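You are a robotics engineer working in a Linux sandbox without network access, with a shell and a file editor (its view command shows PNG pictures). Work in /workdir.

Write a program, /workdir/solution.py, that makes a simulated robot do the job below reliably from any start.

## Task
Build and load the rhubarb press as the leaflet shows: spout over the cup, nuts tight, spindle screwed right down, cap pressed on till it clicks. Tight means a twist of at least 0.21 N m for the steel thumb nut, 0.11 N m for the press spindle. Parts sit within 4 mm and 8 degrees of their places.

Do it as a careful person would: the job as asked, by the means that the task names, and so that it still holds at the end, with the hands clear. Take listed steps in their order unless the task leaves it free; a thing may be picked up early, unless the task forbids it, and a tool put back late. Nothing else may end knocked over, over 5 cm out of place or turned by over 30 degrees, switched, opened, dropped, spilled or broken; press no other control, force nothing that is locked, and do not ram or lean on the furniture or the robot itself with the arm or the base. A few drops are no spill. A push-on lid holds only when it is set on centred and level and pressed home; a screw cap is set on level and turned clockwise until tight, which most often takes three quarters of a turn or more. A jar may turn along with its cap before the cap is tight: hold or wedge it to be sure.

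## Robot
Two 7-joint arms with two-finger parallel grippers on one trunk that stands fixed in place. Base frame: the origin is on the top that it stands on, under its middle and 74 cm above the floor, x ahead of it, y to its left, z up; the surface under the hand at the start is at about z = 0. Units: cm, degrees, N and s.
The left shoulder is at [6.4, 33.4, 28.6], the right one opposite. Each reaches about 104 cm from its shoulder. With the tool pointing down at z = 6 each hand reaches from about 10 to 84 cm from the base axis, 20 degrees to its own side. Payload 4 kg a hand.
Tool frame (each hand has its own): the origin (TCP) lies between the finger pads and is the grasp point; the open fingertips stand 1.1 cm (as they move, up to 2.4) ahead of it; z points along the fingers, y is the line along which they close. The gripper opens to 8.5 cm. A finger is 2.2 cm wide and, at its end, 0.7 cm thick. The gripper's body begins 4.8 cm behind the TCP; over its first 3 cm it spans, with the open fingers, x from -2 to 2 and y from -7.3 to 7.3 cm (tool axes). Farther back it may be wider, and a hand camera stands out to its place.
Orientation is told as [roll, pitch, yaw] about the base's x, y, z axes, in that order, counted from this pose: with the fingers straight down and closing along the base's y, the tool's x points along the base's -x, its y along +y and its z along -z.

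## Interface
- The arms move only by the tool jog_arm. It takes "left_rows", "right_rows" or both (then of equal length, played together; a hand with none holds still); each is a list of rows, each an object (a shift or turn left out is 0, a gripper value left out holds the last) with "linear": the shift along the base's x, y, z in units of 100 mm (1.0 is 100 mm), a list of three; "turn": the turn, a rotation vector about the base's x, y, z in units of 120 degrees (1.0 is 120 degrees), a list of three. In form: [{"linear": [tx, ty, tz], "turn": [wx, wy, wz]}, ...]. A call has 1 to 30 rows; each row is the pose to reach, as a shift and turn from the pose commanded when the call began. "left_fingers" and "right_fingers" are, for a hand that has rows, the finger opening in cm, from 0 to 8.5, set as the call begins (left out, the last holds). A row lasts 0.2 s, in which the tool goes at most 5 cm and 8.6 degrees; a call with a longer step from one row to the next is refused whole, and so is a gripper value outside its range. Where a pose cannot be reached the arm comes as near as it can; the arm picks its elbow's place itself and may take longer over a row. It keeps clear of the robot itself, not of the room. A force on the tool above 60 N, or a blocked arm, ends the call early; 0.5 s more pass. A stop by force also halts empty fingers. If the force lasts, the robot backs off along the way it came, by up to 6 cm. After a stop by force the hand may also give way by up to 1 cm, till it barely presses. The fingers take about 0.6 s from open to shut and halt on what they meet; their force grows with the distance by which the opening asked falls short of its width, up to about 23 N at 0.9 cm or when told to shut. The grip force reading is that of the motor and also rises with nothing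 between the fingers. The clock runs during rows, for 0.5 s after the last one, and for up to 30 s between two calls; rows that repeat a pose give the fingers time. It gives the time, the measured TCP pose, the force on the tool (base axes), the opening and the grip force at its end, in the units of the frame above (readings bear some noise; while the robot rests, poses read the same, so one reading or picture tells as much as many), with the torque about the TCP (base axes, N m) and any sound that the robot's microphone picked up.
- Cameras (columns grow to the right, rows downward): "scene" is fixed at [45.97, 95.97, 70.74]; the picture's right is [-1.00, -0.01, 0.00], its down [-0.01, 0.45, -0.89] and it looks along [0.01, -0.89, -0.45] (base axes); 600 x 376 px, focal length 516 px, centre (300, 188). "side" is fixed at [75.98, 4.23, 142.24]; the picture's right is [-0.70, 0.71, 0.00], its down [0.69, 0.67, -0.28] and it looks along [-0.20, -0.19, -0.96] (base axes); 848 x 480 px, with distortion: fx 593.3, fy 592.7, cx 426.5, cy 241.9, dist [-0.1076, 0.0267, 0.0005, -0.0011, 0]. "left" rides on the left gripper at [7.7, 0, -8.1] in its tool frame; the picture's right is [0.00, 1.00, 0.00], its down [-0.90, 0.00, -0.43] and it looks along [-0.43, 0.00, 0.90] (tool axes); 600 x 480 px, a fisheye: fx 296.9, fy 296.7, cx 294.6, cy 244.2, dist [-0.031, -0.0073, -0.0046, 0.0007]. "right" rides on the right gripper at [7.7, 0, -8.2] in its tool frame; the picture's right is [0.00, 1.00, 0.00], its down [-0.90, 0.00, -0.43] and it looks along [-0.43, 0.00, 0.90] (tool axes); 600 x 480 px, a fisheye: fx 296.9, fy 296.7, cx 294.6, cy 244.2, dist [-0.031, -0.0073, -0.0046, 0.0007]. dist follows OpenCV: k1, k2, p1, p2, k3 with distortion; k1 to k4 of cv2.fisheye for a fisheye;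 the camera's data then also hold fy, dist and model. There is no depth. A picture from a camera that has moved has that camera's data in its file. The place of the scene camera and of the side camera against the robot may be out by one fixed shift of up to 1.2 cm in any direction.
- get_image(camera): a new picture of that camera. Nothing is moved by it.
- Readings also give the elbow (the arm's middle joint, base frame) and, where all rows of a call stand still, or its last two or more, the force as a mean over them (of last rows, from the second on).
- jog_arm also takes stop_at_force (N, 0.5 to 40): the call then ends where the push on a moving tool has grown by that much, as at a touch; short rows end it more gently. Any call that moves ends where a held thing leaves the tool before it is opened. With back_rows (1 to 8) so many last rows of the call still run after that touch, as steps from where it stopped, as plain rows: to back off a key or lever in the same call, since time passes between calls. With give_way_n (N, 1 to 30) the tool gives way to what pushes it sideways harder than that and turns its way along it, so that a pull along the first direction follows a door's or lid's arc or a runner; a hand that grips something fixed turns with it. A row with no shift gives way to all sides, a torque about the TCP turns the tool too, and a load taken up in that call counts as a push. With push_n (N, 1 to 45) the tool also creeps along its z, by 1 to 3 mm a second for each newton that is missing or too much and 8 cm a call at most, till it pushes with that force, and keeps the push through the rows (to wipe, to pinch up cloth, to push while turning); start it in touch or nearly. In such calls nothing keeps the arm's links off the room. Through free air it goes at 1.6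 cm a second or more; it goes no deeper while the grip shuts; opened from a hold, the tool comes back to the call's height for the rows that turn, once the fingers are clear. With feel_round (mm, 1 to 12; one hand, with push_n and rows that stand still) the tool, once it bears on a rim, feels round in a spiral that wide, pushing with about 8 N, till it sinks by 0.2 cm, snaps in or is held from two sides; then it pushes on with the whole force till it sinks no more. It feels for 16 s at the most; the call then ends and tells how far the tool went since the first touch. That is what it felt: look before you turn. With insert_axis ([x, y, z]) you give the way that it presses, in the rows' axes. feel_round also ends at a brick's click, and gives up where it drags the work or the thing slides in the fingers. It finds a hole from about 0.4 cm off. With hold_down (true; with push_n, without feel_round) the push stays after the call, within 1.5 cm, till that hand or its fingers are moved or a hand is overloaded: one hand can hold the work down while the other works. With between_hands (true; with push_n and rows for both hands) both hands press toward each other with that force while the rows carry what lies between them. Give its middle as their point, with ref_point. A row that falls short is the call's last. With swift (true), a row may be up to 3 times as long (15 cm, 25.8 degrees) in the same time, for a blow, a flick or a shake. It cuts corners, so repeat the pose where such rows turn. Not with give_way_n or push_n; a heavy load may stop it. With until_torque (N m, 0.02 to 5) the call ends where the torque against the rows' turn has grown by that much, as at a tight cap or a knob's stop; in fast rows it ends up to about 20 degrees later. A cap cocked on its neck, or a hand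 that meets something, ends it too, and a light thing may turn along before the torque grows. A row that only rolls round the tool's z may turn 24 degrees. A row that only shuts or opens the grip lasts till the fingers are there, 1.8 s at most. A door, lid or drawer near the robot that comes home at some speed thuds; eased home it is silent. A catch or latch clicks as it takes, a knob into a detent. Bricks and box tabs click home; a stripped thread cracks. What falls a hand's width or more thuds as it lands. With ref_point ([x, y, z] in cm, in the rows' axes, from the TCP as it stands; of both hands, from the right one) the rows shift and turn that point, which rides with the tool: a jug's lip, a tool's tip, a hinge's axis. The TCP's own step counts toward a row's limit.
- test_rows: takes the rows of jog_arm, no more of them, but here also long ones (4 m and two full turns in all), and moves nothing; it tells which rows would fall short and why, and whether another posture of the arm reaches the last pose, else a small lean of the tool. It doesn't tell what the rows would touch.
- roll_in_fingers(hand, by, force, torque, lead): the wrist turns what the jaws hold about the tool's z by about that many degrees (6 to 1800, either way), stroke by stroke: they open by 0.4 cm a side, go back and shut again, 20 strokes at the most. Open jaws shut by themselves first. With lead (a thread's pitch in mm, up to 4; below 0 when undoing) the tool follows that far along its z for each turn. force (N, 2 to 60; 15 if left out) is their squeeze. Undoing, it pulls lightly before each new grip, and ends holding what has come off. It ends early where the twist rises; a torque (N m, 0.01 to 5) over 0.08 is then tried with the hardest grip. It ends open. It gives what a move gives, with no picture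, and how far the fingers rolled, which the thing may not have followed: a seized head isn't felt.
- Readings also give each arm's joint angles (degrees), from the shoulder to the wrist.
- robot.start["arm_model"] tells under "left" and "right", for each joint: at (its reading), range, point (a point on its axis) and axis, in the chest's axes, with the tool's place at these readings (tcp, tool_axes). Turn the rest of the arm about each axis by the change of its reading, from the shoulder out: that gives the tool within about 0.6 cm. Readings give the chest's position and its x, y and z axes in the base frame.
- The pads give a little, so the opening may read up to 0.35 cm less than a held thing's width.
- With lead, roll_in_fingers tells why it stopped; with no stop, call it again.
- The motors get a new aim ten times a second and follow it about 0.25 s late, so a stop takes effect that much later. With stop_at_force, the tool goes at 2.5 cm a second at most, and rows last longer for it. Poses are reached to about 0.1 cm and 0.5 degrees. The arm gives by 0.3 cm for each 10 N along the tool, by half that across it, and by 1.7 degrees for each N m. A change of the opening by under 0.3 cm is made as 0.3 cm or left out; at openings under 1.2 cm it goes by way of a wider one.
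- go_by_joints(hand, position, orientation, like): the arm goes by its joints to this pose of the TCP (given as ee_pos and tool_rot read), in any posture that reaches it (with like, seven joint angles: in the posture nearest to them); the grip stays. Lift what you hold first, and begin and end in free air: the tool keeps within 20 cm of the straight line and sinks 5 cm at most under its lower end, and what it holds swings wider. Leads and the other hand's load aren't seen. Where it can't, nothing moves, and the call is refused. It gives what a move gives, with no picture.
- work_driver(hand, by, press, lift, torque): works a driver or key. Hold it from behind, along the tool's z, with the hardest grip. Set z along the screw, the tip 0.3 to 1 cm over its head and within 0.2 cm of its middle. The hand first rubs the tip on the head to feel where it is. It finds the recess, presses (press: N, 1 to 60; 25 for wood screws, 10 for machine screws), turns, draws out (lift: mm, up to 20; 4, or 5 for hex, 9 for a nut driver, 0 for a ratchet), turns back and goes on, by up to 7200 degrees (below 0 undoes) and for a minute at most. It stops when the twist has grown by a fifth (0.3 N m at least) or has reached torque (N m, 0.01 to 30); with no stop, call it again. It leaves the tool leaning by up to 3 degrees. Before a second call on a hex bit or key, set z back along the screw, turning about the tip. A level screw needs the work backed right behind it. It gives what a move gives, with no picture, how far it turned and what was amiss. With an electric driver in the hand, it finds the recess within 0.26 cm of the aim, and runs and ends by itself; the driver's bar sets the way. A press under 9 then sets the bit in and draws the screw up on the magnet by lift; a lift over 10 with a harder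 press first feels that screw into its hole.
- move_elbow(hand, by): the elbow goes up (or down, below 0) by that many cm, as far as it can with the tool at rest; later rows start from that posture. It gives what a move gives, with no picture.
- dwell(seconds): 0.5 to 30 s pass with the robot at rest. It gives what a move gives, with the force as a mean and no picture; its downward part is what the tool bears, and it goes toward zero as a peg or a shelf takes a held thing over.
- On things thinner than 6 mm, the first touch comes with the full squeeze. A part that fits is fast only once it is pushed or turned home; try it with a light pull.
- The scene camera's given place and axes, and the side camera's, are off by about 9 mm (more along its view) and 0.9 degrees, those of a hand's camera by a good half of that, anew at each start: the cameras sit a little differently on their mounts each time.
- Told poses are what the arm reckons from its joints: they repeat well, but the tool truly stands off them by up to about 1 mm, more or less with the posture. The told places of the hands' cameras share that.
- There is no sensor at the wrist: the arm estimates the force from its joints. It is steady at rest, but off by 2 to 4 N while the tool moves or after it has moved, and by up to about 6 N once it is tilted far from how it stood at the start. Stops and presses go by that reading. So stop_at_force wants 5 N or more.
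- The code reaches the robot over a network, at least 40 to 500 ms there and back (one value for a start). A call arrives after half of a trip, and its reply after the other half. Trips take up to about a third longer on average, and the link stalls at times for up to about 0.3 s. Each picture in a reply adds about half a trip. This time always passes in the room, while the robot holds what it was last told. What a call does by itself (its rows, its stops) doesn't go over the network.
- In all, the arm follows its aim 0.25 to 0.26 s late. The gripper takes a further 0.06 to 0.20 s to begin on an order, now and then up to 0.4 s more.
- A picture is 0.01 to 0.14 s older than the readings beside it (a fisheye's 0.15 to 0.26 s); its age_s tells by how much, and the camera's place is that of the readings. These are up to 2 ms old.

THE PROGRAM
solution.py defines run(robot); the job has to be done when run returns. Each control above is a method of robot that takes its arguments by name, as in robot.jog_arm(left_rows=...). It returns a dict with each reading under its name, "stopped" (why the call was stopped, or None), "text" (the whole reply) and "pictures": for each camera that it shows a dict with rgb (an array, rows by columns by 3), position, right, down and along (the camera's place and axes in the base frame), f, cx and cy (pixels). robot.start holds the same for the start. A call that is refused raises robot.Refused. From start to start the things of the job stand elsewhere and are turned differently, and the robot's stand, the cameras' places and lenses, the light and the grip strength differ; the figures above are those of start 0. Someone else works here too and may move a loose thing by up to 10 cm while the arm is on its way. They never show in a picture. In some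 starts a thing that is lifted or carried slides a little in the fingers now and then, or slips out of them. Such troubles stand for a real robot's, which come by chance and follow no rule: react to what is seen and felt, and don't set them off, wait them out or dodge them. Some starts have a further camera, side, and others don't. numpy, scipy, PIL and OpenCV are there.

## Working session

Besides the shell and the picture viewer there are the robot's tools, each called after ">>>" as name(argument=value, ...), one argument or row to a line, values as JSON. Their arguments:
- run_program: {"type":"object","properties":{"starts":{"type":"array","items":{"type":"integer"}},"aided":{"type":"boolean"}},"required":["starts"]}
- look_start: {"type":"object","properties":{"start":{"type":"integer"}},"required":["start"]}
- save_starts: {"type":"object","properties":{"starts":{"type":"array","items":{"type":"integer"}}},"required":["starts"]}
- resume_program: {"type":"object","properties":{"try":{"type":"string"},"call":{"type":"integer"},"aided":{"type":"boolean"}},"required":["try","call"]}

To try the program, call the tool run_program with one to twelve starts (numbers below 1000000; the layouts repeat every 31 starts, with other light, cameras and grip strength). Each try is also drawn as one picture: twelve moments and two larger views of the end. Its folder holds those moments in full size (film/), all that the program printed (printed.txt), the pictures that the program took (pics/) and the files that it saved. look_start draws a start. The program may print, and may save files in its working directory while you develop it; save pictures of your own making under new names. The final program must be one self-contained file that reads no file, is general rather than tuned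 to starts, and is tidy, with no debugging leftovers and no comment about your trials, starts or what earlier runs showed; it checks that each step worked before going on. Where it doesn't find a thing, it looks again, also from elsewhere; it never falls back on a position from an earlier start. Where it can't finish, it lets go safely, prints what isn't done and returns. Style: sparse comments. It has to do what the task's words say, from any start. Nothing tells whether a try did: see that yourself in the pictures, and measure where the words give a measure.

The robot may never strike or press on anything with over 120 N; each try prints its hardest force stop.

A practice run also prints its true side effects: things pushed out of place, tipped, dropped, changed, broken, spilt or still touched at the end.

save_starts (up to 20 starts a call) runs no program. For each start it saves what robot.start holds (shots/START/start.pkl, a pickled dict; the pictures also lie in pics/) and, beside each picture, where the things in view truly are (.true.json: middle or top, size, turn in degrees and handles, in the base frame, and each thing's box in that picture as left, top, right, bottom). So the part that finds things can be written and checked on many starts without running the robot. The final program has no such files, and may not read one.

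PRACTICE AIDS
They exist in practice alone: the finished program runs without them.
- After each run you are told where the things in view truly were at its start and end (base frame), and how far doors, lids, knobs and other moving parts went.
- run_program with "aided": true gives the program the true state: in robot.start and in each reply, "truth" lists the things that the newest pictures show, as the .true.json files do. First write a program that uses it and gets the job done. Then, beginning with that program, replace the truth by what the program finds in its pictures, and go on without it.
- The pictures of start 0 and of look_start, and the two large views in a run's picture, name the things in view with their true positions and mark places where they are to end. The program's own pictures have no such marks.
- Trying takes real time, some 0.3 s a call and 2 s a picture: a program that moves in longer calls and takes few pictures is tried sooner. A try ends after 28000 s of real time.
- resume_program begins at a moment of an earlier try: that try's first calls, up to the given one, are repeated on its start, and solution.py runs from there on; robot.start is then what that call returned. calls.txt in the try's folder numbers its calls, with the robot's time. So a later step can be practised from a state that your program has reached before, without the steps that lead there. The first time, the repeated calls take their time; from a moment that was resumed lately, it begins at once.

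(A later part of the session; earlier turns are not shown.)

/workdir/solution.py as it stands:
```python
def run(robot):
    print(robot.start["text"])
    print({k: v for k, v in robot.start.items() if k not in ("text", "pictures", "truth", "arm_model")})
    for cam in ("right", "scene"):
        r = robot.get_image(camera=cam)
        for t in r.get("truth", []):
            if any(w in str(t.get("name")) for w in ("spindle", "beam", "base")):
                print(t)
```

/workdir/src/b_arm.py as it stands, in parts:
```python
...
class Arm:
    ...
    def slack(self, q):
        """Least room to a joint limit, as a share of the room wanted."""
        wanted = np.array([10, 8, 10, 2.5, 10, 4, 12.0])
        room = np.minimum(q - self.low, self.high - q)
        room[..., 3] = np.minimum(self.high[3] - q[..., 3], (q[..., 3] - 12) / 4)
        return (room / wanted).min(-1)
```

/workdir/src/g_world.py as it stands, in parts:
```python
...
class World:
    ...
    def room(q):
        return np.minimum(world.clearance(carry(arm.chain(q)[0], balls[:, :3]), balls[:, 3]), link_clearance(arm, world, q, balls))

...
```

```bash
cd /workdir; cp /tmp/release_054.py solution.py; grep -n "slack" src/*.py; sed -n '/^def link_clearance/,$p' src/g_world.py; cat src/f_find.py
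```

```text
src/b_arm.py:70:        return q, np.where(ok, self.slack(q), -1.0)
src/b_arm.py:76:    def slack(self, q):
src/g_world.py:110:        ok &= (arm.slack(found) > 0.3) & (np.abs(found - q).max(1) < 70)
src/g_world.py:122:        for via in detours[(room(detours) > margin) & (arm.slack(detours) > 0.5)][:12]:
src/h_hand.py:124:            if reached and self.arm.slack(q) > 0.2 and np.abs(q - self.joints).max() < 20:
src/h_hand.py:134:                q[left], slack = self.arm.solve(poses[left], swivel)
src/h_hand.py:135:                good = (slack > 0.6 - give / 2) & (link_clearance(self.arm, self.world, q[left], balls) > 1.2 - give)
src/h_hand.py:136:                cost[left[good]] = abs(swivel) / 2 + 20 * np.maximum(1.2 - slack[good], 0)
src/i_plan.py:100:        cost[left] = np.where(reached & (hand.arm.slack(q[left]) > 0.4 - give / 2), price + 60 * np.maximum(1 - room[left], 0) ** 2, np.inf)
src/k_move.py:111:                if reached.all() and hand.arm.slack(q).min() > 0.6 and link_clearance(hand.arm, world, q, balls).min() > 1.5:
def link_clearance(arm, world, q, balls):
    """Room between the arm's links and the things or its own hand."""
    tools, joints, _ = arm.chain(q)
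    t = np.linspace(0, 1, 7)[None, :, None]
    upper, fore = (joints[:, i:i + 1] + t * (joints[:, i + 2:i + 3] - joints[:, i:i + 1]) for i in (1, 3))
    links = np.hstack([upper[:, 3:], fore])
    bulky = balls[balls[:, 3] > 0.8]
    own = np.linalg.norm(carry(tools, bulky[:, :3])[:, :, None] - upper[:, None, :5], axis=-1) - bulky[:, 3:] - 5.0
    return np.minimum(world.clearance(links, np.full(links.shape[1], 5.0)), own.min((1, 2)))


def plan_path(arm, world, balls, start, goal, margin=2.0):
    """Clear ways from one posture to another, as lists of postures, the cheapest first."""
    def room(q):
        return np.minimum(world.clearance(carry(arm.chain(q)[0], balls[:, :3]), balls[:, 3]), link_clearance(arm, world, q, balls))

    known = {}

    def clear(a, b):
        key = (a.tobytes(), b.tobytes())
        if key not in known:
            ends = arm.chain([a, b])[0]
            n = 3 + int(np.abs(a - b).max() / 6 + np.linalg.norm(ends[0, :3, 3] - ends[1, :3, 3]) / 1.5)
            r = room(np.linspace(a, b, n))
            wanted = np.full(n, margin)
            for end, posture in ((0, start), (-1, goal)):
                if (a, b)[end] is posture:
                    wanted = np.minimum(wanted, r[end] - 0.1 + 0.4 * np.abs(np.linspace(0, 1, n) + end) * margin)
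            known[key] = bool((r >= wanted).all())
        return known[key]

    def above(q):
        T = arm.chain(q)[0][0]
        w = T[:3, 3] - arm.wrist * T[:3, 2] - arm.shoulder
        inward = unit([w[0], w[1], 0]) * np.clip((50 - math.hypot(w[0], w[1])) / 30, -0.7, 0.7)
        lifts = [(dz, pull) for dz in (3, 7, 12, 18, 26) for pull in (0, 1)]
        goals = np.array([shifted(T, dz * (UP + pull * inward)) for dz, pull in lifts])
        found, ok = arm.refine(np.tile(q, (len(goals), 1)), goals, np.array([1, 1, 0, 1, 1, 1, 1.0]), 15)
        ok &= (arm.slack(found) > 0.3) & (np.abs(found - q).max(1) < 70)
        return [(0, q)] + [(dz + pull, f) for (dz, pull), f, good in zip(lifts, found, ok) if good]

    ends = []
    for (_, a), (_, b) in sorted(itertools.product(above(start), above(goal)), key=lambda ab: ab[0][0] + ab[1][0]):
        if (a is start or clear(start, a)) and (b is goal or clear(b, goal)):
            ends.append((a, b))
            if clear(a, b):
                yield [q for q in (a, b) if q is not start and q is not goal] + [goal]
    random = np.random.default_rng(0)
    for a, b in ends[::max(len(ends) // 12, 1)]:
        detours = a + random.random((40, 1)) * (b - a) + random.normal(size=(40, 7)) * [15, 10, 5, 15, 5, 15, 60]
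        for via in detours[(room(detours) > margin) & (arm.slack(detours) > 0.5)][:12]:
            if clear(a, via) and clear(via, b):
                yield [q for q in (a, via, b) if q is not start and q is not goal] + [goal]


def map_walls(world, bench, shoulders):
    """Walls may rise wherever the bench ends, but not where the leaflet's reader would stand."""
    inside = [bench[:, :2], *(ring(20, 0)[:, :2] + shoulder[:2] for shoulder in shoulders)]
    for name, pose in world.poses.items():
        if name == "leaflet":
            front = pose[:2, 1] * np.sign(pose[:2, 1] @ (world.poses["base"] - pose)[:2, 3])
            inside.append(bench[:, :2] + 35 * front)
        else:
            inside.append(ring(12, 0)[:, :2] + pose[:2, 3])
    corners = cv2.approxPolyDP(cv2.convexHull(np.float32(np.vstack(inside))), 1.5, True)
    world.walls, world.edges = ConvexHull(corners[:, 0]).equations, ConvexHull(bench[:, :2]).equations


def map_clutter(world, views, shoulders):
    """Bounds the height of whatever else stands about, and notes where the bench is bare."""
    chart = Chart(world, views, world.poses["base"][:2, 3], 72, GRAIN)
    top = chart.bench()[1]
    map_walls(world, chart.cells[top], shoulders)

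    def sees_bench(points):
        seen, bare = np.zeros((2, len(points)), bool)
        for view in views:
            pixels = view.project(points)
            shown = view.inside(pixels) & ~world.hidden(view, points, grow=0.5)
            seen |= shown
            bare |= shown & (likeness(view.sample(pixels, view.tones), "bench") > 0.5)
        return seen, bare

    seen, bare = np.zeros((2, *top.shape), bool)
    seen[top], bare[top] = sees_bench(chart.cells[top])
    known = np.zeros(top.shape, np.uint8)
    for name, pose in world.poses.items():
        cv2.fillConvexPoly(known, np.int32(np.round((footprint(name, pose) - chart.cells[0, 0, :2]) / chart.step)), 1)
    known = ndimage.binary_dilation(known, iterations=2)
    for shape in world.fixtures:
        known |= shape.distance(chart.cells.reshape(-1, 3) + 5 * UP).reshape(top.shape) < 4
    other = ndimage.binary_opening(ndimage.binary_erosion(top, iterations=2) & seen & ~bare & ~known, np.ones((2, 2)))
    heights = np.interp(ndimage.distance_transform_edt(~top) * chart.step, [8, 9, 30, 31], [0, 6, 6, TALLEST])
    for z in np.arange(0.5, TALLEST, 1.5):
        heights[other] = z + 1.5
        if other.any():
            other[other] = ~sees_bench(chart.cells[other] + UP * (z + 1.5))[1]
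    levels = np.arange(0, 36, chart.step)
    world.gaps = np.float32(ndimage.distance_transform_edt(heights[..., None] <= levels) * chart.step - 0.6)
    world.corner = chart.cells[0, 0]
    room = ndimage.distance_transform_edt(top & (heights == 0) & (bare | known)) * chart.step
    world.free = np.dstack([chart.cells, room])[::4, ::4].reshape(-1, 4)


# ---------------------------------------------------------------- finding things

def ring(r, z, n=12):
    a = np.arange(n) * 2 * math.pi / n
    return np.c_[r * np.cos(a), r * np.sin(a), np.full(n, z)]


def spots(xs, ys, zs):
    return np.array(list(itertools.product(xs, ys, zs)), float)


LYING = resting("spindle", TILTS["spindle"][0])

# For each thing: the turns to try, and patches of its surface with their tones.
LOOKS = {
    "base": (range(0, 360, 4), [("red", np.vstack([ring(4, BED_Z, 6), spots([-8.5, 8.5], [-4, 4.5], [1]), spots([-2, 2], [-11.5], [1])]))]),
    "leaflet": (range(0, 360, 2), [("bench", spots([-19, -10, 0, 10, 19], [-1.5], [0])),
                                   ("thing", apply(LEAFLET_LEAN, spots([-20, -10, 0, 10, 20], [1.2, 5.6], [0]))),
                                   ("bench", spots([-22.5, 22.5], [0, 1], [0]))]),
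    "cup": ([0], [("grey", ring(2.55, 3.6)), ("thing", ring(1.5, 3.6)), ("bench", ring(3.7, 3.6))]),
    "strainer": ([0], [("brass", ring(2.6, 2.5)), ("thing", ring(0.9, 2)), ("bench", ring(3.8, 2.5))]),
    "pan": (range(0, 360, 5), [("grey", np.vstack([ring(4.6, 2, 8), ring(1.5, 2, 3)])), ("bench", ring(6.5, 2)),
                               ("thing", spots([-0.5, 0.5], [-6.3, -7.0, -7.7], [1.5]))]),
    "basket": (range(0, 22, 3), [("pine", ring(4.0, 5.8, 16)), ("bench", ring(5.4, 5.8))]),
    "bag": (range(0, 90, 6), [("pink", np.vstack([ring(2.0, 1.5, 8), ring(0.8, 1.5, 3)])), ("bench", ring(3.9, 1.5))]),
    "disc": ([0], [("pale", np.vstack([ring(2.4, 1, 8), ring(1.0, 1, 4)])), ("bench", ring(3.7, 1))]),
    "plate": ([0], [("walnut", ring(2.9, 1)), ("grey", ring(0.7, 2.8, 6)), ("bench", ring(4.4, 1))]),
    "beam": (range(0, 180, 2), [("red", spots([-9.3, -6, -2, 2, 6, 9.3], [-0.9, 0.9], [1.8])),
                                ("bench", np.vstack([spots([-8, 0, 8], [-2.7, 2.7], [1.8]), spots([-11, 11], [0], [1.8])]))]),
    "nut": ([0], [("grey", ring(0.95, 1.6, 8)), ("bench", ring(2.2, 1.6))]),
    "spindle": (range(0, 360, 6), [("brass", apply(LYING, spots([-1.0], [-0.6, 0, 0.6], [4.6, 5.0]))),
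                                   ("thing", apply(LYING, spots([-0.3], [0], [0.7, 1.4, 2.1, 2.8, 6.3]))),
                                   ("bench", apply(LYING, spots([0], [-1.6, 1.6], [0.5, 2.0, 7.3])))]),
    "handle": (range(0, 180, 3), [("black", spots([-4.5, -2, 2, 4.5], [-0.5, 0.5], [1.3])),
                                  ("bench", np.vstack([spots([-4, 0, 4], [-2, 2], [1.3]), spots([-6.2, 6.2], [0], [1.3])]))]),
    "cap": ([0], [("red", ring(0.6, 1.5, 6)), ("bench", ring(1.9, 1.5))]),
    "holder": (range(0, 90, 5), [("walnut", spots([-1.7, 1.7], [-1.7, 1.7], [4.5])), ("bench", ring(4.0, 4.5))]),
}


class Chart:
    """The bench from above, in layers of height, as several views show it."""

    def __init__(self, world, views, centre, half, step, skip=()):
        self.world, self.views, self.step, self.skip = world, views, step, skip
        axis = np.arange(-half, half, step)
        self.cells = np.dstack([*np.meshgrid(axis + centre[0], axis + centre[1]), np.zeros((len(axis),) * 2)])
        self.layers = {}

    def sights(self, z):
        """For each view, the pixels of a layer's cells and how much they tell."""
        if z not in self.layers:
            points, self.layers[z] = self.cells + UP * z, []
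            for view in self.views:
                pixels = view.project(points)
                seen = view.inside(pixels)
                seen[seen] = ~self.world.hidden(view, points[seen], self.skip, grow=0.3)
                weight = seen * (view.pose[2, 3] - z) ** 2 * 2500 ** 2 / ((points - view.pose[:3, 3]) ** 2 @ np.ones(3)) ** 3
                self.layers[z].append((view, np.int16(16 * np.clip(pixels, 0, 2000)), np.float16(weight)))
        return ((view, np.float32(pixels) / 16, np.float32(weight)) for view, pixels, weight in self.layers[z])

    def layer(self, z, tone):
        """Likeness to a tone, or for None the edges as complex numbers of twice their angle."""
        if (z, tone) not in self.layers:
            total, weights = (0.003 if tone else 0), 0.01
            for view, pixels, weight in self.sights(z):
                if tone:
                    value = likeness(view.sample(pixels, view.tones), tone)
                else:
                    image = view.sample(pixels, view.soft)
                    dx, dy = (cv2.Sobel(image, -1, *d) / (8 * view.level) for d in ((1, 0), (0, 1)))
                    xx, yy, xy = (cv2.GaussianBlur(v.sum(-1), (0, 0), 0.6) for v in (dx * dx, dy * dy, dx * dy))
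                    value = (yy - xx - 2j * xy) / (xx + yy + 0.05 ** 2)
                total, weights = total + weight * value, weights + weight
            self.layers[z, tone] = (total / weights).ravel().astype(np.float32 if tone else np.complex64)
        return self.layers[z, tone]

    def gather(self, seeds, points, tone):
        offsets = np.round(points[:, :2] / self.step).astype(int) @ [1, len(self.cells)]
        return np.array([self.layer(round(2 * z) / 2, tone).take(seeds + offset, mode="clip") for offset, z in zip(offsets, points[:, 2])])

    def bench(self):
        """Cells that show bare bench, and cells within its outline."""
        bare = self.layer(0, "bench").reshape(self.cells.shape[:2]) > 0.5
        labels = ndimage.label(ndimage.binary_opening(bare, iterations=3))[0]
        broad = (np.bincount(labels.ravel()) * self.step ** 2 > 120)[labels] & (labels > 0)
        top = np.zeros(bare.shape, np.uint8)
        if broad.any():
            cv2.fillConvexPoly(top, cv2.convexHull(np.argwhere(broad)[:, ::-1]), 1)
        return bare & (top > 0), top > 0

    def blots(self, name, most=3):
        """Free places with a patch of a thing's tone and size, the plainest and most central first."""
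        size, cells = SHAPES[kind_of(name)].reach, self.cells.reshape(-1, 3)
        layer = np.maximum(self.layer(round(size) / 2, LOOKS[kind_of(name)][1][0][0]).reshape(self.cells.shape[:2]) - 0.3, 0)
        score = ndimage.gaussian_filter(layer, 0.45 * size / self.step) - ndimage.gaussian_filter(layer, 1.2 * size / self.step)
        peaks = np.flatnonzero((score > 0.04) & (score == ndimage.maximum_filter(score, int(2 * size / self.step))))
        merit = score.flat[peaks] * np.exp(-np.linalg.norm(cells[peaks] - cells.mean(0), axis=1) / 20)
        return [spot for spot in cells[peaks[np.argsort(-merit)]] if not crowded(self.world, name, frame(spot))][:most]

    def search(self, kind, allowed=None, most=6):
        """The likeliest resting poses of a kind of thing, as (score, pose)."""
        turns, patches = LOOKS[kind]
        rest = LYING if kind == "spindle" else np.eye(4)
        edges = SHAPES[kind].edges_from(apply(inv(rest), UP * 200))
        points, ways = apply(rest, edges[:, :3]), edges[:, 3:] @ rest[:3, :3].T
        plain = (points[:, 2] < 6.2) & (np.abs(ways[:, 2]) < 0.92) & ((kind != "spindle") | (edges[:, 5] > 0.9))
        points, ways = points[plain], unit(ways[plain, :2]) @ [1, 1j]
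        best, yaws = np.zeros(self.cells.shape[:2]), np.zeros(self.cells.shape[:2])
        for yaw in turns:
            R, seeds, score = rot("z", yaw).T, np.arange(best.size) if allowed is None else np.flatnonzero(allowed), 1.0
            for tone, patch in patches:
                share = self.gather(seeds, patch @ R, tone).mean(0)
                score = score * (np.minimum(0.3 + share, 1) if tone == "bench" else share)
                seeds, score = seeds[score > 0.25], score[score > 0.25]
            if len(seeds):
                turned = np.conj(ways * np.exp(1j * math.radians(yaw)))[:, None] ** 2
                score = score * (self.gather(seeds, points @ R, None) * turned).real.mean(0)
                better = score > best.flat[seeds]
                best.flat[seeds[better]], yaws.flat[seeds[better]] = score[better], yaw
        peaks = np.flatnonzero((best > 0.03) & (best == ndimage.maximum_filter(best, int(3 / self.step))))
        peaks = peaks[np.argsort(-best.flat[peaks])][:most]
        return [(best.flat[i], flat(*self.cells.reshape(-1, 3)[i], yaws.flat[i]) @ rest) for i in peaks]


def best_views(world, name, pose, views):
    """The three views that show most of a thing from nearest by."""
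    points = apply(pose, SHAPES[kind_of(name)].cloud)

    def merit(view):
        seen = view.inside(view.project(points)) & ~world.hidden(view, points, [name])
        return seen.mean() / np.linalg.norm(view.pose[:3, 3] - pose[:3, 3])

    return sorted(views, key=merit)[-3:]


def fit_resting(world, name, pose, views, reaches=(4, 3, 2, 1.5)):
    """Pose of a thing that rests where it should, and how well the pictures bear it out."""
    def moved(x):
        return flat(*(middle[:2] + x[:2]), 0, math.degrees(x[2])) @ flat(*-middle[:2]) @ pose

    middle = apply(pose, UP * SHAPES[kind_of(name)].middle[2])
    turn = 0.1 if len(LOOKS[kind_of(name)][0]) > 1 or on_its_side(pose) else 0
    views = best_views(world, name, pose, views)
    sights = [Sight(v, SHAPES[kind_of(name)], lambda x, v=v, i=i: inv(v.pose) @ shifted(moved(x), [*x[3 + 2 * i:5 + 2 * i], 0]),
                    functools.partial(world.hidden, skip=[name])) for i, v in enumerate(views)]
    fit = Fit(sights, [1, 1, turn] + [0.1 * (len(views) > 1)] * 2 * len(views), reaches)
    return moved(fit.x), fit


def hole_shows(pose, views):
    """Evidence that the dark hole in the cap's underside lies where a pose has it."""
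    evidence = 0
    for view in views:
        if unit(pose[:3, 3] - view.pose[:3, 3]) @ pose[:3, 2] > 0.3:
            middle, around = (view.sample(view.project(apply(pose, points)), view.rgb).sum(1)
                              for points in (np.vstack([ring(0.1, 0), ring(0.25, 0)]), ring(0.75, 0)))
            evidence += 150 * (np.clip(1 - np.percentile(middle, 25) / np.percentile(around, 30), 0, 0.3) - 0.12)
    return evidence


def reversed_cap(pose):
    """The cap's pose with its ends swapped."""
    swapped = pose @ frame(1.45 * UP, rot("y", 180))
    return raised(swapped, -apply(swapped, SHAPES["cap"].cloud)[:, 2].min() * (not on_its_side(pose)))


def likeliest_rest(world, name, place, views):
    """How a fallen thing lies at about this place, and how well the pictures bear it out."""
    kind, fits = kind_of(name), []
    middle, rests = UP * SHAPES[kind].middle[2], [resting(kind, tilt) for tilt in TILTS[kind]]
    for offsets, step in (([(0, 0, 0), *ring(0.3 * SHAPES[kind].reach, 0, 4)], 30), ([(0, 0, 0)], 15)):
        for rest, offset in itertools.product(rests, offsets):
            for yaw in range(0, 360, step) if on_its_side(rest) else [0]:
                fits.append(fit_resting(world, name, flat(*(place + offset)[:2], 0, yaw) @ rest, views, (12, 8, 5, 3, 2, 1.5)))
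        pose, fit = max(fits, key=lambda f: f[1].evidence)
        place = apply(pose, middle)
    note("rests", name, fit.support, {t: round(max(f.evidence for p, f in fits if abs(lean_of(p) - t) < 1)) for t in TILTS[kind]}, round(max([f.evidence for p, f in fits if p[:3, 2] @ pose[:3, 2] < -0.7], default=-99)), pose[:3, 3], dev=(fit.sights[0].view, fit))
    if kind == "cap" and hole_shows(reversed_cap(pose), views) > hole_shows(pose, views):
        pose = fit_resting(world, name, reversed_cap(pose), views)[0]
    return pose, fit.support


def calibrate(world, views, camera, mount, rolled=()):
    """The hand camera's true seat, and the base's pose if it shows, from views of the base and of the fingers.

    The rolled views differ by the last joint alone, so they share the arm's error."""
    base, shape = world.poses["base"], SHAPES["base"]
    hidden = functools.partial(world.hidden, skip=["base"])
    sights = []
    for view in views:
        sight = Sight(view, shape, lambda x, v=view: inv(v.pose) @ base @ twist(x), hidden)
        sight.match(np.zeros(6), 1)
        if sight.share > 0.3:
            fit = Fit([sight], [1, 1, 0.6, 0.012, 0.012, 0.05], (10, 8, 6, 4, 3, 2, 1.5))
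            sights += [sight] if fit.support > 0.5 else []
    for i, sight in enumerate(sights):
        sight.where = lambda x, v=sight.view, i=i: inv(v.told @ mount @ twist(x[:6]) @ twist(x[12 + 6 * i:18 + 6 * i])) @ base @ twist(x[6:12])
    spread = [0.6] * 3 + [0.008] * 3 + [2, 2, 0, 0, 0, 0.1]
    for sight in sights:
        spread += [0.004, 0.004, 0.004, 0, 0, 0] if sight.view in rolled else [0.05, 0.05, 0.1, 0.001, 0.001, 0.001]
    x = Fit(sights, spread, (30, 10, 4, 2), matched=True).x if sights else np.zeros(12)
    still = copy.copy(views[-1])
    still.light = np.mean([v.light for v in views if v.gap == still.gap], 0)
    fingers = Sight(still, finger_shape(still.gap), lambda dx: inv(camera @ mount @ twist(x[:6] + dx)))
    starts = [[*d, 0, 0, 0] for d in itertools.product((-0.2, 0, 0.2), (-0.3, -0.15, 0, 0.15, 0.3), (-0.4, 0, 0.4))]
    tries = [Fit([fingers], [1, 1, 1, 0, 0, 0.01], (3, 2, 1.5), start) for start in starts]
    fingers.match(max(tries, key=lambda fit: fit.support).x, 1.5)
    fingers.where = lambda x: inv(camera @ mount @ twist(x[:6]))
    fit = Fit(sights + [fingers], spread, (10, 4, 2, 1.5), x, matched=True)
    return mount @ twist(fit.x[:6]), base @ twist(fit.x[6:12]) if sights else None


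NAMES = "leaflet beam pan basket disc plate strainer bag1 bag2 cup holder handle spindle nut1 nut2 cap".split()
LEAST = {"base": 0.04, "basket": 0.1, "spindle": 0.06, "handle": 0.12, "cap": 0.13, "holder": 0.1}


def middle_of(name, pose):
    return apply(pose, SHAPES[kind_of(name)].middle)


def footprint(name, pose):
    return cv2.convexHull(np.float32(apply(pose, SHAPES[kind_of(name)].cloud)[:, :2]))


def crowded(world, name, pose):
    """Whether the middle of a thing at this pose lies on another's ground."""
    middle = tuple(middle_of(name, pose)[:2])
    return any(cv2.pointPolygonTest(footprint(other, at), middle, True) > -0.3 for other, at in world.poses.items()
               if other != name and (name != "base" or other not in world.built))


def find(world, chart, name, allowed=None):
    """The best resting pose for a thing in a chart that no other thing takes, or None."""
    kind, found = kind_of(name), []
    if kind == "spindle" and "holder" in world.poses:
        upright = world.poses["holder"] @ flat(0, 0, 0.4)
        pose, fit = fit_resting(world, name, upright, chart.views, (3, 2, 1.5))
        if tone_share(world, chart.views, name, apply(upright, ring(1.1, 5.5)), "brass") > 0.4:
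            return pose
    for score, pose in chart.search(kind, allowed):
        if score > LEAST.get(kind, 0.2) and not crowded(world, name, pose):
            poses = [pose @ inv(LYING) @ resting(kind, tilt) for tilt in TILTS[kind]] if kind == "spindle" else [pose]
            pose, fit = max((fit_resting(world, name, pose, chart.views) for pose in poses), key=lambda f: f[1].support - lean_of(f[0]) / 250)
            if fit.support > 0.35 and score * fit.support > LEAST.get(kind, 0.2) and not (kind == "nut" and is_brass(world, chart.views, name, pose)):
                found.append((score * fit.support, pose))
    return max(found, key=lambda f: f[0])[1] if found else None


def tone_share(world, views, name, points, tone):
    """How much of what the views show of these points has that tone."""
    shares = []
    for view in views:
        pixels = view.project(points)
        seen = view.inside(pixels) & ~world.hidden(view, points, [name])
        shares += list(likeness(view.sample(pixels, view.tones), tone)[seen])
    return sum(shares) / (len(shares) + 0.5)


def is_brass(world, views, name, pose):
    """A glare can make a brass nut look white, but not from every side."""
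    return any(tone_share(world, [v], name, apply(pose, ring(r, 1.6)), "brass") > 0.2 for v in views for r in (0.9, 1.45))


def red_places(world, views):
    """Places where the base may stand, the likeliest first: broad red patches with bench around."""
    chart = Chart(world, views, (45, 0), 80, 1.0)
    red, bench = (chart.layer(z, tone).reshape(chart.cells.shape[:2]) for z, tone in ((3, "red"), (0, "bench")))
    score = ndimage.gaussian_filter(red, 5) * ndimage.gaussian_filter(bench, 14)
    peaks = np.flatnonzero((score > 0.01) & (score == ndimage.maximum_filter(score, 25)))
    return [chart.cells.reshape(-1, 3)[i] for i in peaks[np.argsort(-score.flat[peaks])]]
```

```bash
cd /workdir; python - <<'E'
import re
p='src/b_arm.py'; s=open(p).read()
s=s.replace('''        """Least room to a joint limit, as a share of the room wanted."""''','''        """Least room to a joint limit or to a straight wrist, where jogs go astray, as a share of the room wanted."""''')
s=s.replace('''        return (room / wanted).min(-1)''','''        room[..., 5] = np.minimum(room[..., 5], (np.abs(q[..., 5]) - 4) / 4)
        return (room / wanted).min(-1)''')
open(p,'w').write(s)
p='src/i_plan.py'; s=open(p).read()
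s=s.replace('''        cost[left] = np.where(reached & (hand.arm.slack(q[left]) > 0.4 - give / 2), price''','''        reached &= (hand.arm.slack(q[left]) > 0.4 - give / 2) & (q[left, 5] * low[:, 5] > 0)
        cost[left] = np.where(reached, price''')
open(p,'w').write(s)
E
cat src/d_shapes.py; cat dev/dryall.sh; cat dev/dry.py
```

```text
# ---------------------------------------------------------------- shapes

class Solid:
    """A box, or a tube along its own z where a bore is given."""

    def __init__(self, pose, half, bore=None):
        self.pose, self.back, self.half, self.bore = pose, inv(pose), np.array(half, float), bore

    def distance(self, points):
        x, y, z = self.back[:3, :3] @ points.T + self.back[:3, 3:]
        if self.bore is None:
            d = [np.abs(x) - self.half[0], np.abs(y) - self.half[1], np.abs(z) - self.half[2]]
        else:
            r = np.hypot(x, y)
            d = [np.maximum(r - self.half[0], self.bore - r) if self.bore else r - self.half[0], np.abs(z) - self.half[2]]
        return np.sqrt((np.maximum(d, 0) ** 2).sum(0)) + np.minimum(np.max(d, 0), 0)

    def hides(self, eye, points, grow):
        p = self.back[:3, :3] @ points.T + self.back[:3, 3:]
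        d = apply(self.back, eye)[:, None] - p
        d[d == 0] = 1e-9
        half = self.half[:, None] + grow
        a, b = (-half - p) / d, (half - p) / d
        near, far = np.maximum(np.minimum(a, b).max(0), 0), np.minimum(np.maximum(a, b).min(0), 1)
        crossed = near < far
        if self.bore is not None and crossed.any():
            p, d, near, far = p[:2, crossed], d[:2, crossed], near[crossed], far[crossed]
            closest = np.clip(-(p * d).sum(0) / (d * d).sum(0), near, far)
            r = [np.hypot(*(p + t * d)) for t in (closest, near, far)]
            crossed[crossed] = (r[0] < half[0]) & (np.maximum(r[1], r[2]) > self.bore - grow)
        return crossed

    def cloud(self):
        p = np.array(list(itertools.product(*(np.linspace(-h, h, 2 + int(1.6 * h)) for h in self.half))))
        if self.bore is not None:
            r = np.hypot(p[:, 0], p[:, 1]) + 1e-9
            p[:, :2] *= (np.clip(r, self.bore, self.half[0]) / r)[:, None]
        return apply(self.pose, p)


def tube(r, z0, z1, bore=0.0, x=0.0, y=0.0):
    return Solid(flat(x, y, (z0 + z1) / 2), (r, r, (z1 - z0) / 2), bore)


def box(hx, hy, z0, z1, x=0.0, y=0.0, yaw=0.0):
    return Solid(flat(x, y, (z0 + z1) / 2, yaw), (hx, hy, (z1 - z0) / 2))


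def circle(r, z, x=0.0, span=(0, 360)):
    """Edge samples: rows of a point and the edge's direction there."""
    n = max(4, int((span[1] - span[0]) / 360 * min(16 + 16 * r, 72)))
    a = np.radians(span[0] + (np.arange(n) + 0.5) / n * (span[1] - span[0]))
    return np.c_[x + r * np.cos(a), r * np.sin(a), np.full(n, z), -np.sin(a), np.cos(a), np.zeros(n)]


def segment(a, b, spacing=0.4):
    a, b = np.array(a, float), np.array(b, float)
    n = max(3, int(np.linalg.norm(b - a) / spacing))
    return np.c_[a + (np.arange(n)[:, None] + 1) / (n + 1) * (b - a), np.tile(unit(b - a), (n, 1))]


def rectangle(hx, hy, z, trim=0.0, spacing=0.4):
    return np.vstack([segment((trim - hx, s * hy, z), (hx - trim, s * hy, z), spacing) for s in (1, -1)]
                     + [segment((s * hx, trim - hy, z), (s * hx, hy - trim, z), spacing / 2) for s in (1, -1)])


def outline(points):
    points = np.array(points, float)
    return np.c_[points, unit(np.roll(points, -1, 0) - np.roll(points, 1, 0))]


class Shape:
    """Solids for clearance and hiding; edges, rods (x, y, r, z0, z1) and fine edges for fitting to pictures."""

    def __init__(self, solids, edges=(), rods=(), fine=()):
        self.solids, self.rods, self.fine = solids, rods, fine
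        self.edges = np.vstack([np.zeros((0, 6)), *edges])
        self.cloud = np.vstack([s.cloud() for s in solids])
        low, high = self.cloud.min(0), self.cloud.max(0)
        self.middle, self.reach = (low + high) / 2, np.linalg.norm(high - low) / 2
        self.bounds = Solid(frame(self.middle), (high - low) / 2)

    def edges_from(self, eye):
        lines = [self.edges, *(self.fine if np.linalg.norm(eye) < 22 or eye[2] < 0.1 * np.linalg.norm(eye) else ())]
        for x, y, r, z0, z1 in self.rods:
            toward = math.atan2(eye[1] - y, eye[0] - x)
            spread = math.acos(min(1.0, r / max(math.hypot(eye[0] - x, eye[1] - y), 1e-6)))
            for a in (toward - spread, toward + spread):
                at = (x + r * math.cos(a), y + r * math.sin(a))
                lines.append(segment((*at, z0), (*at, z1), min(0.4, (z1 - z0) / 8)))
        return np.vstack(lines)

    def hides(self, eye, points, grow=-0.04):
        hidden = self.bounds.hides(eye, points, grow + 0.1)
        if hidden.any():
            near = points[hidden]
            hidden[hidden] = np.any([s.hides(eye, near, grow) for s in self.solids], 0)
        return hidden

    def distance(self, points):
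        return np.min([s.distance(points) for s in self.solids], 0)


POST_X, CUP_Y = 8.3, -9.45
PLATE_Z, BED_Z, FLOOR_Z, RIM_Z, SHOULDER_Z, BEAM_Z, STUD_Z = 0.9, 5.6, 6.0, 11.8, 15.85, 17.65, 18.4
LEAFLET_LEAN = frame(axes=rot("x", 63.0))


def base_shape():
    solids = [box(10, 5.25, 0, PLATE_Z, y=0.75), box(3.6, 4.25, 0, PLATE_Z, y=-8.75), tube(4.0, PLATE_Z, 4.6),
              tube(5.8, 4.6, BED_Z), box(9.9, 1.5, 3.8, BED_Z), tube(3.2, PLATE_Z, 1.4, 2.9, y=CUP_Y)]
    solids += [box(0.4, 0.6, 4.6, 6.5, 6.05 * math.cos(a), 6.05 * math.sin(a), math.degrees(a))
               for a in np.radians([45, 135, 225, 315])]
    edges = [segment((-3, -12.95, PLATE_Z), (3, -12.95, PLATE_Z)), circle(5.8, BED_Z, span=(55, 125)),
             circle(5.8, BED_Z, span=(235, 305))]
    rods = []
    for s in (1, -1):
        solids += [box(5.3, 2.5, 0, PLATE_Z, s * 4.8, -7.25, s * 53), tube(0.8, BED_Z, SHOULDER_Z, x=s * POST_X),
                   tube(0.4, SHOULDER_Z, STUD_Z, x=s * POST_X)]
        edges += [segment((s * 9.96, 5, PLATE_Z), (s * 9.96, -4, PLATE_Z)), segment((s * 2, 5.98, PLATE_Z), (s * 9, 5.98, PLATE_Z)),
                  segment((s * 9.96, -4.52, PLATE_Z), (s * 3.63, -12.93, PLATE_Z)),
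                  circle(0.8, SHOULDER_Z, s * POST_X)[::2], circle(0.39, STUD_Z, s * POST_X)[::2]]
        edges += [segment((s * 6, t * 1.5, BED_Z), (s * 9.6, t * 1.5, BED_Z), 0.6) for t in (1, -1)]
        rods += [(s * POST_X, 0, 0.8, 9.0, 15.5), (s * POST_X, 0, 0.39, 16.4, 18.3)]
    return Shape(solids, edges, rods)


class Pillow(Shape):
    """A bag: a rounded square with a seam, whose outline depends on where it is seen from."""

    def __init__(self, half=2.69, power=3.5, bend=0.52):
        a = np.radians(np.arange(0, 360, 6))
        r = half / (np.abs(np.cos(a)) ** power + np.abs(np.sin(a)) ** power) ** (1 / power)
        self.seam, self.bend = outline(np.c_[r * np.cos(a), r * np.sin(a), np.full(len(a), 0.9)]), bend
        super().__init__([tube(2.62, 0.6, 1.2), box(2.1, 2.1, 0.6, 1.2), tube(2.0, 0, 1.8)])

    def edges_from(self, eye):
        out = np.cross(self.seam[:, 3:], UP)
        core = self.seam[:, :3] - self.bend * out
        facing = ((eye - core) * out).sum(1)
        core[:, 2] = np.where(facing > self.bend, self.bend, 1.8 - self.bend)
        above = eye[2] - core[:, 2]
        a = np.arctan2(above, facing) - np.arccos(self.bend / np.hypot(above, facing))
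        rim = np.c_[core + self.bend * (np.cos(a)[:, None] * out + np.sin(a)[:, None] * UP), self.seam[:, 3:]]
        return np.vstack([rim, self.seam[(facing > 0.25 * above) & (above < 22)]])


def basket_shape():
    edges = []
    for a in np.arange(16) * 22.5:
        top = np.vstack([segment((r, -0.62, 5.8), (r, 0.62, 5.8)) for r in (3.7, 4.27)]
                        + [segment((3.7, y, 5.8), (4.27, y, 5.8))[1:2] for y in (-0.62, 0.62)])
        edges.append((top.reshape(-1, 3) @ rot("z", a).T).reshape(-1, 6))
    return Shape([tube(4.25, 0, 5.8, 3.72), tube(4.4, 0.5, 5.2, 4.0)], edges)


def leaflet_shape():
    board = rectangle(21, 14.85, 0, spacing=2.0) + [0, 14.85, 0, 0, 0, 0]
    return Shape([Solid(LEAFLET_LEAN @ flat(0, 14.85, -0.2), (21, 14.85, 0.2)), box(21, 6, 0, 12, y=13.3)],
                 [(board.reshape(-1, 3) @ LEAFLET_LEAN[:3, :3].T).reshape(-1, 6)])


SHAPES = {
    "base": base_shape(),
    "cup": Shape([tube(2.68, 0.1, 3.6, 2.4), tube(2.6, 0, 0.4)], [circle(2.7, 3.6), circle(2.39, 3.6)],
                 [(0, 0, 2.7, 0.5, 3.3)], [circle(2.66, 0.1)]),
    "strainer": Shape([tube(2.85, 1.85, 2.65, 2.55), tube(2.6, 1.8, 1.9, 2.05), tube(2.05, 1.3, 1.8), tube(1.75, 0.6, 1.3), tube(1.45, 0, 0.6)],
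                      [circle(2.86, 2.65), circle(2.54, 2.65), circle(2.0, 1.82)], fine=[circle(2.86, 1.87), circle(1.45, 0)]),
    "pan": Shape([tube(5.5, 0, 2.2, 5.25), tube(5.5, 0, 0.25), box(0.95, 1.4, 0, 1.4, y=-6.8)],
                 [circle(5.5, 2.2, span=(-78, 258)), circle(5.2, 2.2, span=(-78, 258)),
                  *(segment((x, -5.5, 2.2), (x, -8.2, 1.1), 0.25) for x in (-0.95, -0.66, 0.66, 0.95))], fine=[circle(5.5, 0.03)]),
    "basket": basket_shape(),
    "bag": Pillow(),
    "disc": Shape([tube(2.88, 0, 0.8), tube(2.75, 0, 0.9)], [circle(2.86, 0.86)],
                  fine=[circle(2.88, 0.05), *(circle(r + side, 0.9) for r in (0.59, 1.39, 2.22) for side in (-0.11, 0.11))]),
    "plate": Shape([tube(3.55, 0, 1.0), tube(1.4, 1.0, 2.8)], [circle(3.55, 1.0), circle(1.39, 2.8)],
                   [(0, 0, 1.4, 1.2, 2.7)], [circle(3.55, 0.03)]),
    "beam": Shape([box(9.9, 1.7, 0, 1.8)], [rectangle(9.9, 1.7, 1.8, spacing=0.7)],
                  fine=[circle(0.65, 1.8), circle(0.51, 1.8, POST_X), circle(0.51, 1.8, -POST_X)]),
    "nut": Shape([tube(1.45, 0.5, 1.55), tube(0.87, 0, 1.6)], [circle(1.47, 1.54), circle(0.42, 1.6)],
                 [(0, 0, 1.47, 0.5, 1.6)], [circle(1.47, 0.52), circle(0.87, 0), circle(0.42, 0)]),
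    "spindle": Shape([tube(0.58, 0.15, 4.1), tube(0.47, 0, 0.15), tube(1.46, 4.1, 5.5), box(0.48, 0.48, 5.5, 6.8), tube(0.3, 6.8, 7.55)],
                     [circle(1.47, 4.12), circle(1.47, 5.48), circle(0.48, 0)],
                     [(0, 0, 0.57, 0.2, 4.0), (0, 0, 1.48, 4.1, 5.5), (0, 0, 0.3, 6.8, 7.55)], [circle(0.3, 7.55), circle(0.185, 7.7)]),
    "square": Shape([tube(1.5, 4.1, 5.5), box(0.48, 0.48, 5.5, 6.8), tube(0.3, 6.8, 7.7)],
                    [circle(1.48, 5.48)[::2], rectangle(0.48, 0.48, 6.75, spacing=0.15), rectangle(0.48, 0.48, 5.5, spacing=0.1),
                     *(segment((x, y, 5.5), (x, y, 6.8), 0.15) for x in (-0.48, 0.48) for y in (-0.48, 0.48))]),
    "handle": Shape([box(5.2, 1.08, 0, 1.3)], [rectangle(5.2, 1.09, 1.3, 0.45, 0.55), rectangle(0.52, 0.52, 1.3, spacing=0.2)]),
    "cap": Shape([tube(1.08, 0, 1.4), tube(0.4, 0, 1.75)], [circle(1.09, 1.4), circle(1.09, 0.05)], [(0, 0, 1.1, 0.1, 1.3)]),
    "holder": Shape([box(2.2, 2.2, 0, 4.5)], [rectangle(2.2, 2.2, 4.5, spacing=0.3), circle(0.68, 4.5)]),
    "leaflet": leaflet_shape(),
}


# The tilts at which a fallen thing comes to rest.
TILTS = {"cup": (0, 90, 180), "strainer": (0, 53, 180), "nut": (0, 90, 180), "cap": (0, 90, 180), "spindle": (77.4, 94)}


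def resting(kind, tilt):
    """Pose of a thing that lies on the bench at a tilt, its middle over the origin."""
    R, shape = rot("y", tilt), SHAPES[kind]
    low = min(s.pose[2, 3] * R[2, 2] - np.abs(R[2]) @ s.half for s in shape.solids)
    return frame([-R[0, 2] * shape.middle[2], 0, -low], R)


def on_its_side(pose):
    return 30 < lean_of(pose) < 150


def tip_lead(gap):
    """How far the fingertips stand ahead of the TCP."""
    return 2.4 - 5.715 + math.sqrt(5.715 ** 2 - (gap / 2 - 0.6) ** 2)


@functools.lru_cache(maxsize=64)
def finger_shape(gap):
    tip, y = tip_lead(gap), gap / 2
    solids, edges = [box(2, 7.5, -9, -5.2)], []
    for s in (1, -1):
        link = frame((0, s * (y + 0.67), tip - 4.4), rot("x", -s * math.degrees(math.asin((y - 0.6) / 5.715))))
        solids += [Solid(link @ flat(0, 0, -2.5), (1.9, 0.65, 2.7)), box(1.3, 2.5, -8, tip - 3.95, y=s * (y + 2.5))]
        solids += [box(1.1, 0.31, tip - 3.8, tip - 0.3, y=s * (y + 0.31)), box(0.75, 0.31, tip - 3.8, tip, y=s * (y + 0.31)),
                   box(0.75, 0.32, tip - 3.8, tip - 0.65, y=s * (y + 0.93))]
        edges += [segment((1.1, s * (y + dy), tip - 3.7), (1.1, s * (y + dy), tip - 0.5), 0.25) for dy in (0.07, 0.58)]
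        edges += [segment((1.1, s * (y + 0.12), tip - 3.8), (1.1, s * (y + 0.53), tip - 3.8), 0.08),
                  segment((-0.7, s * y, tip), (0.7, s * y, tip), 0.15)]
    return Shape(solids, edges)


def hand_balls(gap):
    """Gripper and hand camera as rows of x, y, z and radius, in the tool frame."""
    tip, y = tip_lead(gap), gap / 2
    balls = [(0, 0, -6.6, 1.9), (0, 0, -11, 3.9), (8.1, 0, -8.9, 2.2), (5.3, 0, -10.8, 1.2)]
    balls += [(0, 0, -z, 4.8) for z in (15, 19, 23, 27)]
    for s in (1, -1):
        balls += [(x, s * (y + 0.33), tip - dz, 0.33) for x in (-0.75, 0, 0.75) for dz in (0.36, 1.1, 2.0, 3.0)]
        balls += [(x, s * (y + 0.9), tip - dz, 0.38) for x in (-0.4, 0.4) for dz in (1.05, 2.0, 3.0)]
        elbow, hip = np.array([y + 2.35, tip - 5.0]), np.array([6.15 + 0.06 * gap, -6.5 - 0.27 * gap])
        balls += [(x, s * (y + 0.8), tip - 4.3, 0.75) for x in (-1.2, 0, 1.2)]
        for t in np.linspace(0, 1, 4):
            link = elbow + t * (hip - elbow)
            balls += [(x, s * link[0], link[1], 0.85) for x in (-0.8, 0.8)]
        balls += [(0, s * 2.4, -7.5, 2.1), (-4.2, s * 1.1, -8.5, 1.6), (6.0, s * 2.8, -15.2, 2.3)]
    return np.array(balls)


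#!/bin/bash
cd /workdir; export OMP_NUM_THREADS=1 OPENBLAS_NUM_THREADS=1; (python3 dev/dry.py $(seq 0 2 30) > /tmp/o1 2>&1 & python3 dev/dry.py $(seq 1 2 30) > /tmp/o2 2>&1; wait)
if grep -q Traceback /tmp/o1 /tmp/o2; then tail -qn 6 /tmp/o1 /tmp/o2; else sort -n /tmp/o1 /tmp/o2 | sed 's/TROUBLE //g; s/no hand can get hold of the [a-z0-9]*/NOHOLD/g' | cut -c1-300; fi
exec(open('/workdir/dev/lib.py').read())
import warnings; warnings.filterwarnings("ignore")
LOG=[]
def note(*a,**k):
    if a[0] in('stage','TROUBLE'): LOG.append(' '.join(str(x) for x in a))
    if a[0]=='inland': LOG.append(f'{a[1]} {a[2]:.0f}-{a[3]:.0f}')
class Kin:
    class Refused(Exception): pass
    def __init__(s,k):
        s.start=pickle.load(open(f'/workdir/shots/{k}/start.pkl','rb')); s.r={a:b for a,b in s.start.items() if a.startswith(('left_','right_'))}; s.arms={h:Arm(s.start,h) for h in('left','right')}; s.job=None; s.n=0
    def put(s,h,q,T):
        s.n+=1
        s.r[h+'_joint angles']=list(q); s.r[h+'_ee_pos']=list(T[:3,3]); s.r[h+'_tool_rot']=list(Rotation.from_matrix(T[:3,:3]@DOWN).as_euler('xyz',degrees=True))
        return dict(s.r,stopped=None,text='heard: snap')
    def go_by_joints(s,hand,position,orientation,like): return s.put(hand,like,frame(position,Rotation.from_euler('xyz',orientation,degrees=True).as_matrix()@DOWN))
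    def jog_arm(s,**k):
        h='left' if 'left_rows' in k else 'right'; T0=reading_frame(s.r,h); q=np.array(s.r[h+'_joint angles'])
        for row in k[h+'_rows']:
            T=frame(T0[:3,3]+10*np.array(row.get('linear',[0,0,0])),Rotation.from_rotvec(120*np.array(row['turn']),degrees=True).as_matrix()@T0[:3,:3])
            q2,ok=s.arms[h].refine([q],T[None],rounds=15)
            if ok[0] and s.arms[h].slack(q2[0])>-.6: q=q2[0]; last=T
            else:
                last=s.arms[h].chain(q)[0][0]
                if T[2,3]<33: LOG.append(f'jog short {s.cur} z{T[2,3]:.0f} q{np.round(q2[0])}')
                break
        if h+'_fingers' in k: s.r[h+'_finger_gap']=k[h+'_fingers'] or s.width
        return s.put(h,q,last)
    def roll_in_fingers(s,**k): s.job.world.poses[s.cur][2,3]=PLACES[s.cur].rest[2,3]-THREADS[kind_of(s.cur)][0]; return dict(s.r,stopped='torque asked',text='',**{'fingers rolled':0})
Hand.look=lambda s:types.SimpleNamespace(pose=s.pose@s.camera,tool=s.pose)
import types,os
class Dry(Job):
    def review(s,*a): pass
    def take(s,name,hold,*a): s.robot.width=hold.width; return Job.take(s,name,hold,*a)
    def see_load(s,*a,**k): return True
    def see_base(s,*a): return s.world.poses['base']
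    def calibrate(s,*a): return True
    def lower(s,pose): s.hand.slide(raised(s.hand.aim,-s.height(pose))); return 0
    def start_nut(s,place): pose=s.bring(place); s.lower(pose); s.release(pose,5)
    def seen_from_above(s,name,view): return True
    def seen_close(s,name,views): return s.world.poses[name]
def latest(k):
    for d in sorted(glob.glob('/workdir/runs/0[3-9]*_start*')+glob.glob('/workdir/runs/1*_start*'),reverse=True):
        if int(d.split('start')[1])%31==k and os.path.exists(d+'/log.txt'):
            m=[l for l in open(d+'/log.txt') if 'MARK survey' in l]
            if m: return d,int(m[0][1:].split('|')[0])
def setup(k):
    d,c=latest(k); st=pickle.load(open(f'{d}/state{c}.pkl','rb')); r=Kin(k); r.start=pickle.load(open(d+'/start.pkl','rb')); r.arms={h:Arm(r.start,h) for h in('left','right')}
    job=r.job=Dry(r); W=job.world; W.__dict__.update(st['world']); W.gaps=np.float32(W.gaps)
    p=W.poses.get('spindle')
    if p is not None and lean_of(p)>45: W.poses['spindle']=flat(*apply(p,UP*SHAPES['spindle'].middle[2])[:2],0,heading(p[:3,2]))@resting('spindle',94 if k==4 else 77.4)
    W.edges=ConvexHull(W.free[W.free[:,3]>0][:,:2]).equations-[0,0,1.5]
    W.parked={k:Shape([Solid(p,(6,6,6),0.0) for p in v]) for k,v in st['parked'].items()}
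    for h,v in zip(job.hands,st['hands']): h.__dict__.update(v); h.arm.low[1]=r.arms[h.side].low[1]=-40
    job.hand=job.main=[h for h in job.hands if h.side==st['main']][0]
    r.r={a:b for a,b in st['reply'].items() if a.startswith(('left_','right_'))}; job.hand.reply.update(r.r)
    return job,r
def dry(k):
    LOG.clear(); t=time.time(); job,r=setup(k); W=job.world; B=W.poses['base']
    miss=[n for n in PLACES if n not in W.poses]
    globals()['TRIES']=2
    import io,contextlib
    with contextlib.redirect_stdout(io.StringIO()):
      for name in PLACES:
        r.cur=name
        if name in miss: continue
        n=len(LOG)
        try: job.fit(name)
        except Trouble: job.hand.load=None; W.poses[name]=PLACES[name].poses(W)[0]; W.built.append(name)
        LOG[n:]=[name+':'+l if l.startswith('stage') else l for l in LOG[n:]]
      try: job.withdraw()
      except Trouble as e: LOG.append(str(e))
    print(k,job.main.side[0],f'd{np.linalg.norm(job.main.arm.shoulder[:2]-B[:2,3]):.0f}',f'{time.time()-t:.0f}s',*miss,'|','; '.join(dict.fromkeys(l if 'stage' not in l else l.split()[2]+'>'+l.split()[1][0]+l.split()[3] for l in LOG)),flush=True)
if __name__=='__main__' and sys.argv[0].endswith('dry.py'):
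    for k in sys.argv[1:]:
        if latest(int(k)): dry(int(k))
```

```bash
cd /workdir; for d in runs/0[3-5]*_start*; do n=$(grep -c "slipped out" $d/printed.txt); [ $n -gt 0 ] && echo "$(basename $d): $(grep -v TROUBLE $d/printed.txt | grep -oP 'the \K\w+(?= slipped out)' | tr '\n' ' ') => $(grep -E '^not done|^the press is built' $d/printed.txt | cut -c1-30)"; done; ls runs | grep -c start
```

```text
034_start56: pan beam beam  => the press is built and loaded
034_start58: nut1  => not done: spindle, handle, cap
035_start35: nut2 nut2  => 
035_start58: strainer  => not done: strainer, pan, baske
048_start66: beam nut1  => the press is built and loaded
048_start70: plate nut1 nut1 nut1 nut1  => the press is built and loaded
048_start74: nut1 nut2 nut2  => the press is built and loaded
049_start65: pan  => the press is built and loaded
049_start68: disc cap  => not done: cap
049_start86: pan nut2  => the press is built and loaded
050_start75: pan bag2 bag2 cap  => 
051_start78: plate nut1 nut1  => the press is built and loaded
051_start79: beam  => the press is built and loaded
051_start80: spindle  => the press is built and loaded
054_start114: plate nut1  => the press is built and loaded
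054_start121: beam handle  => the press is built and loaded
054_start128: disc  => not done: disc, bag2, plate, b
132
```

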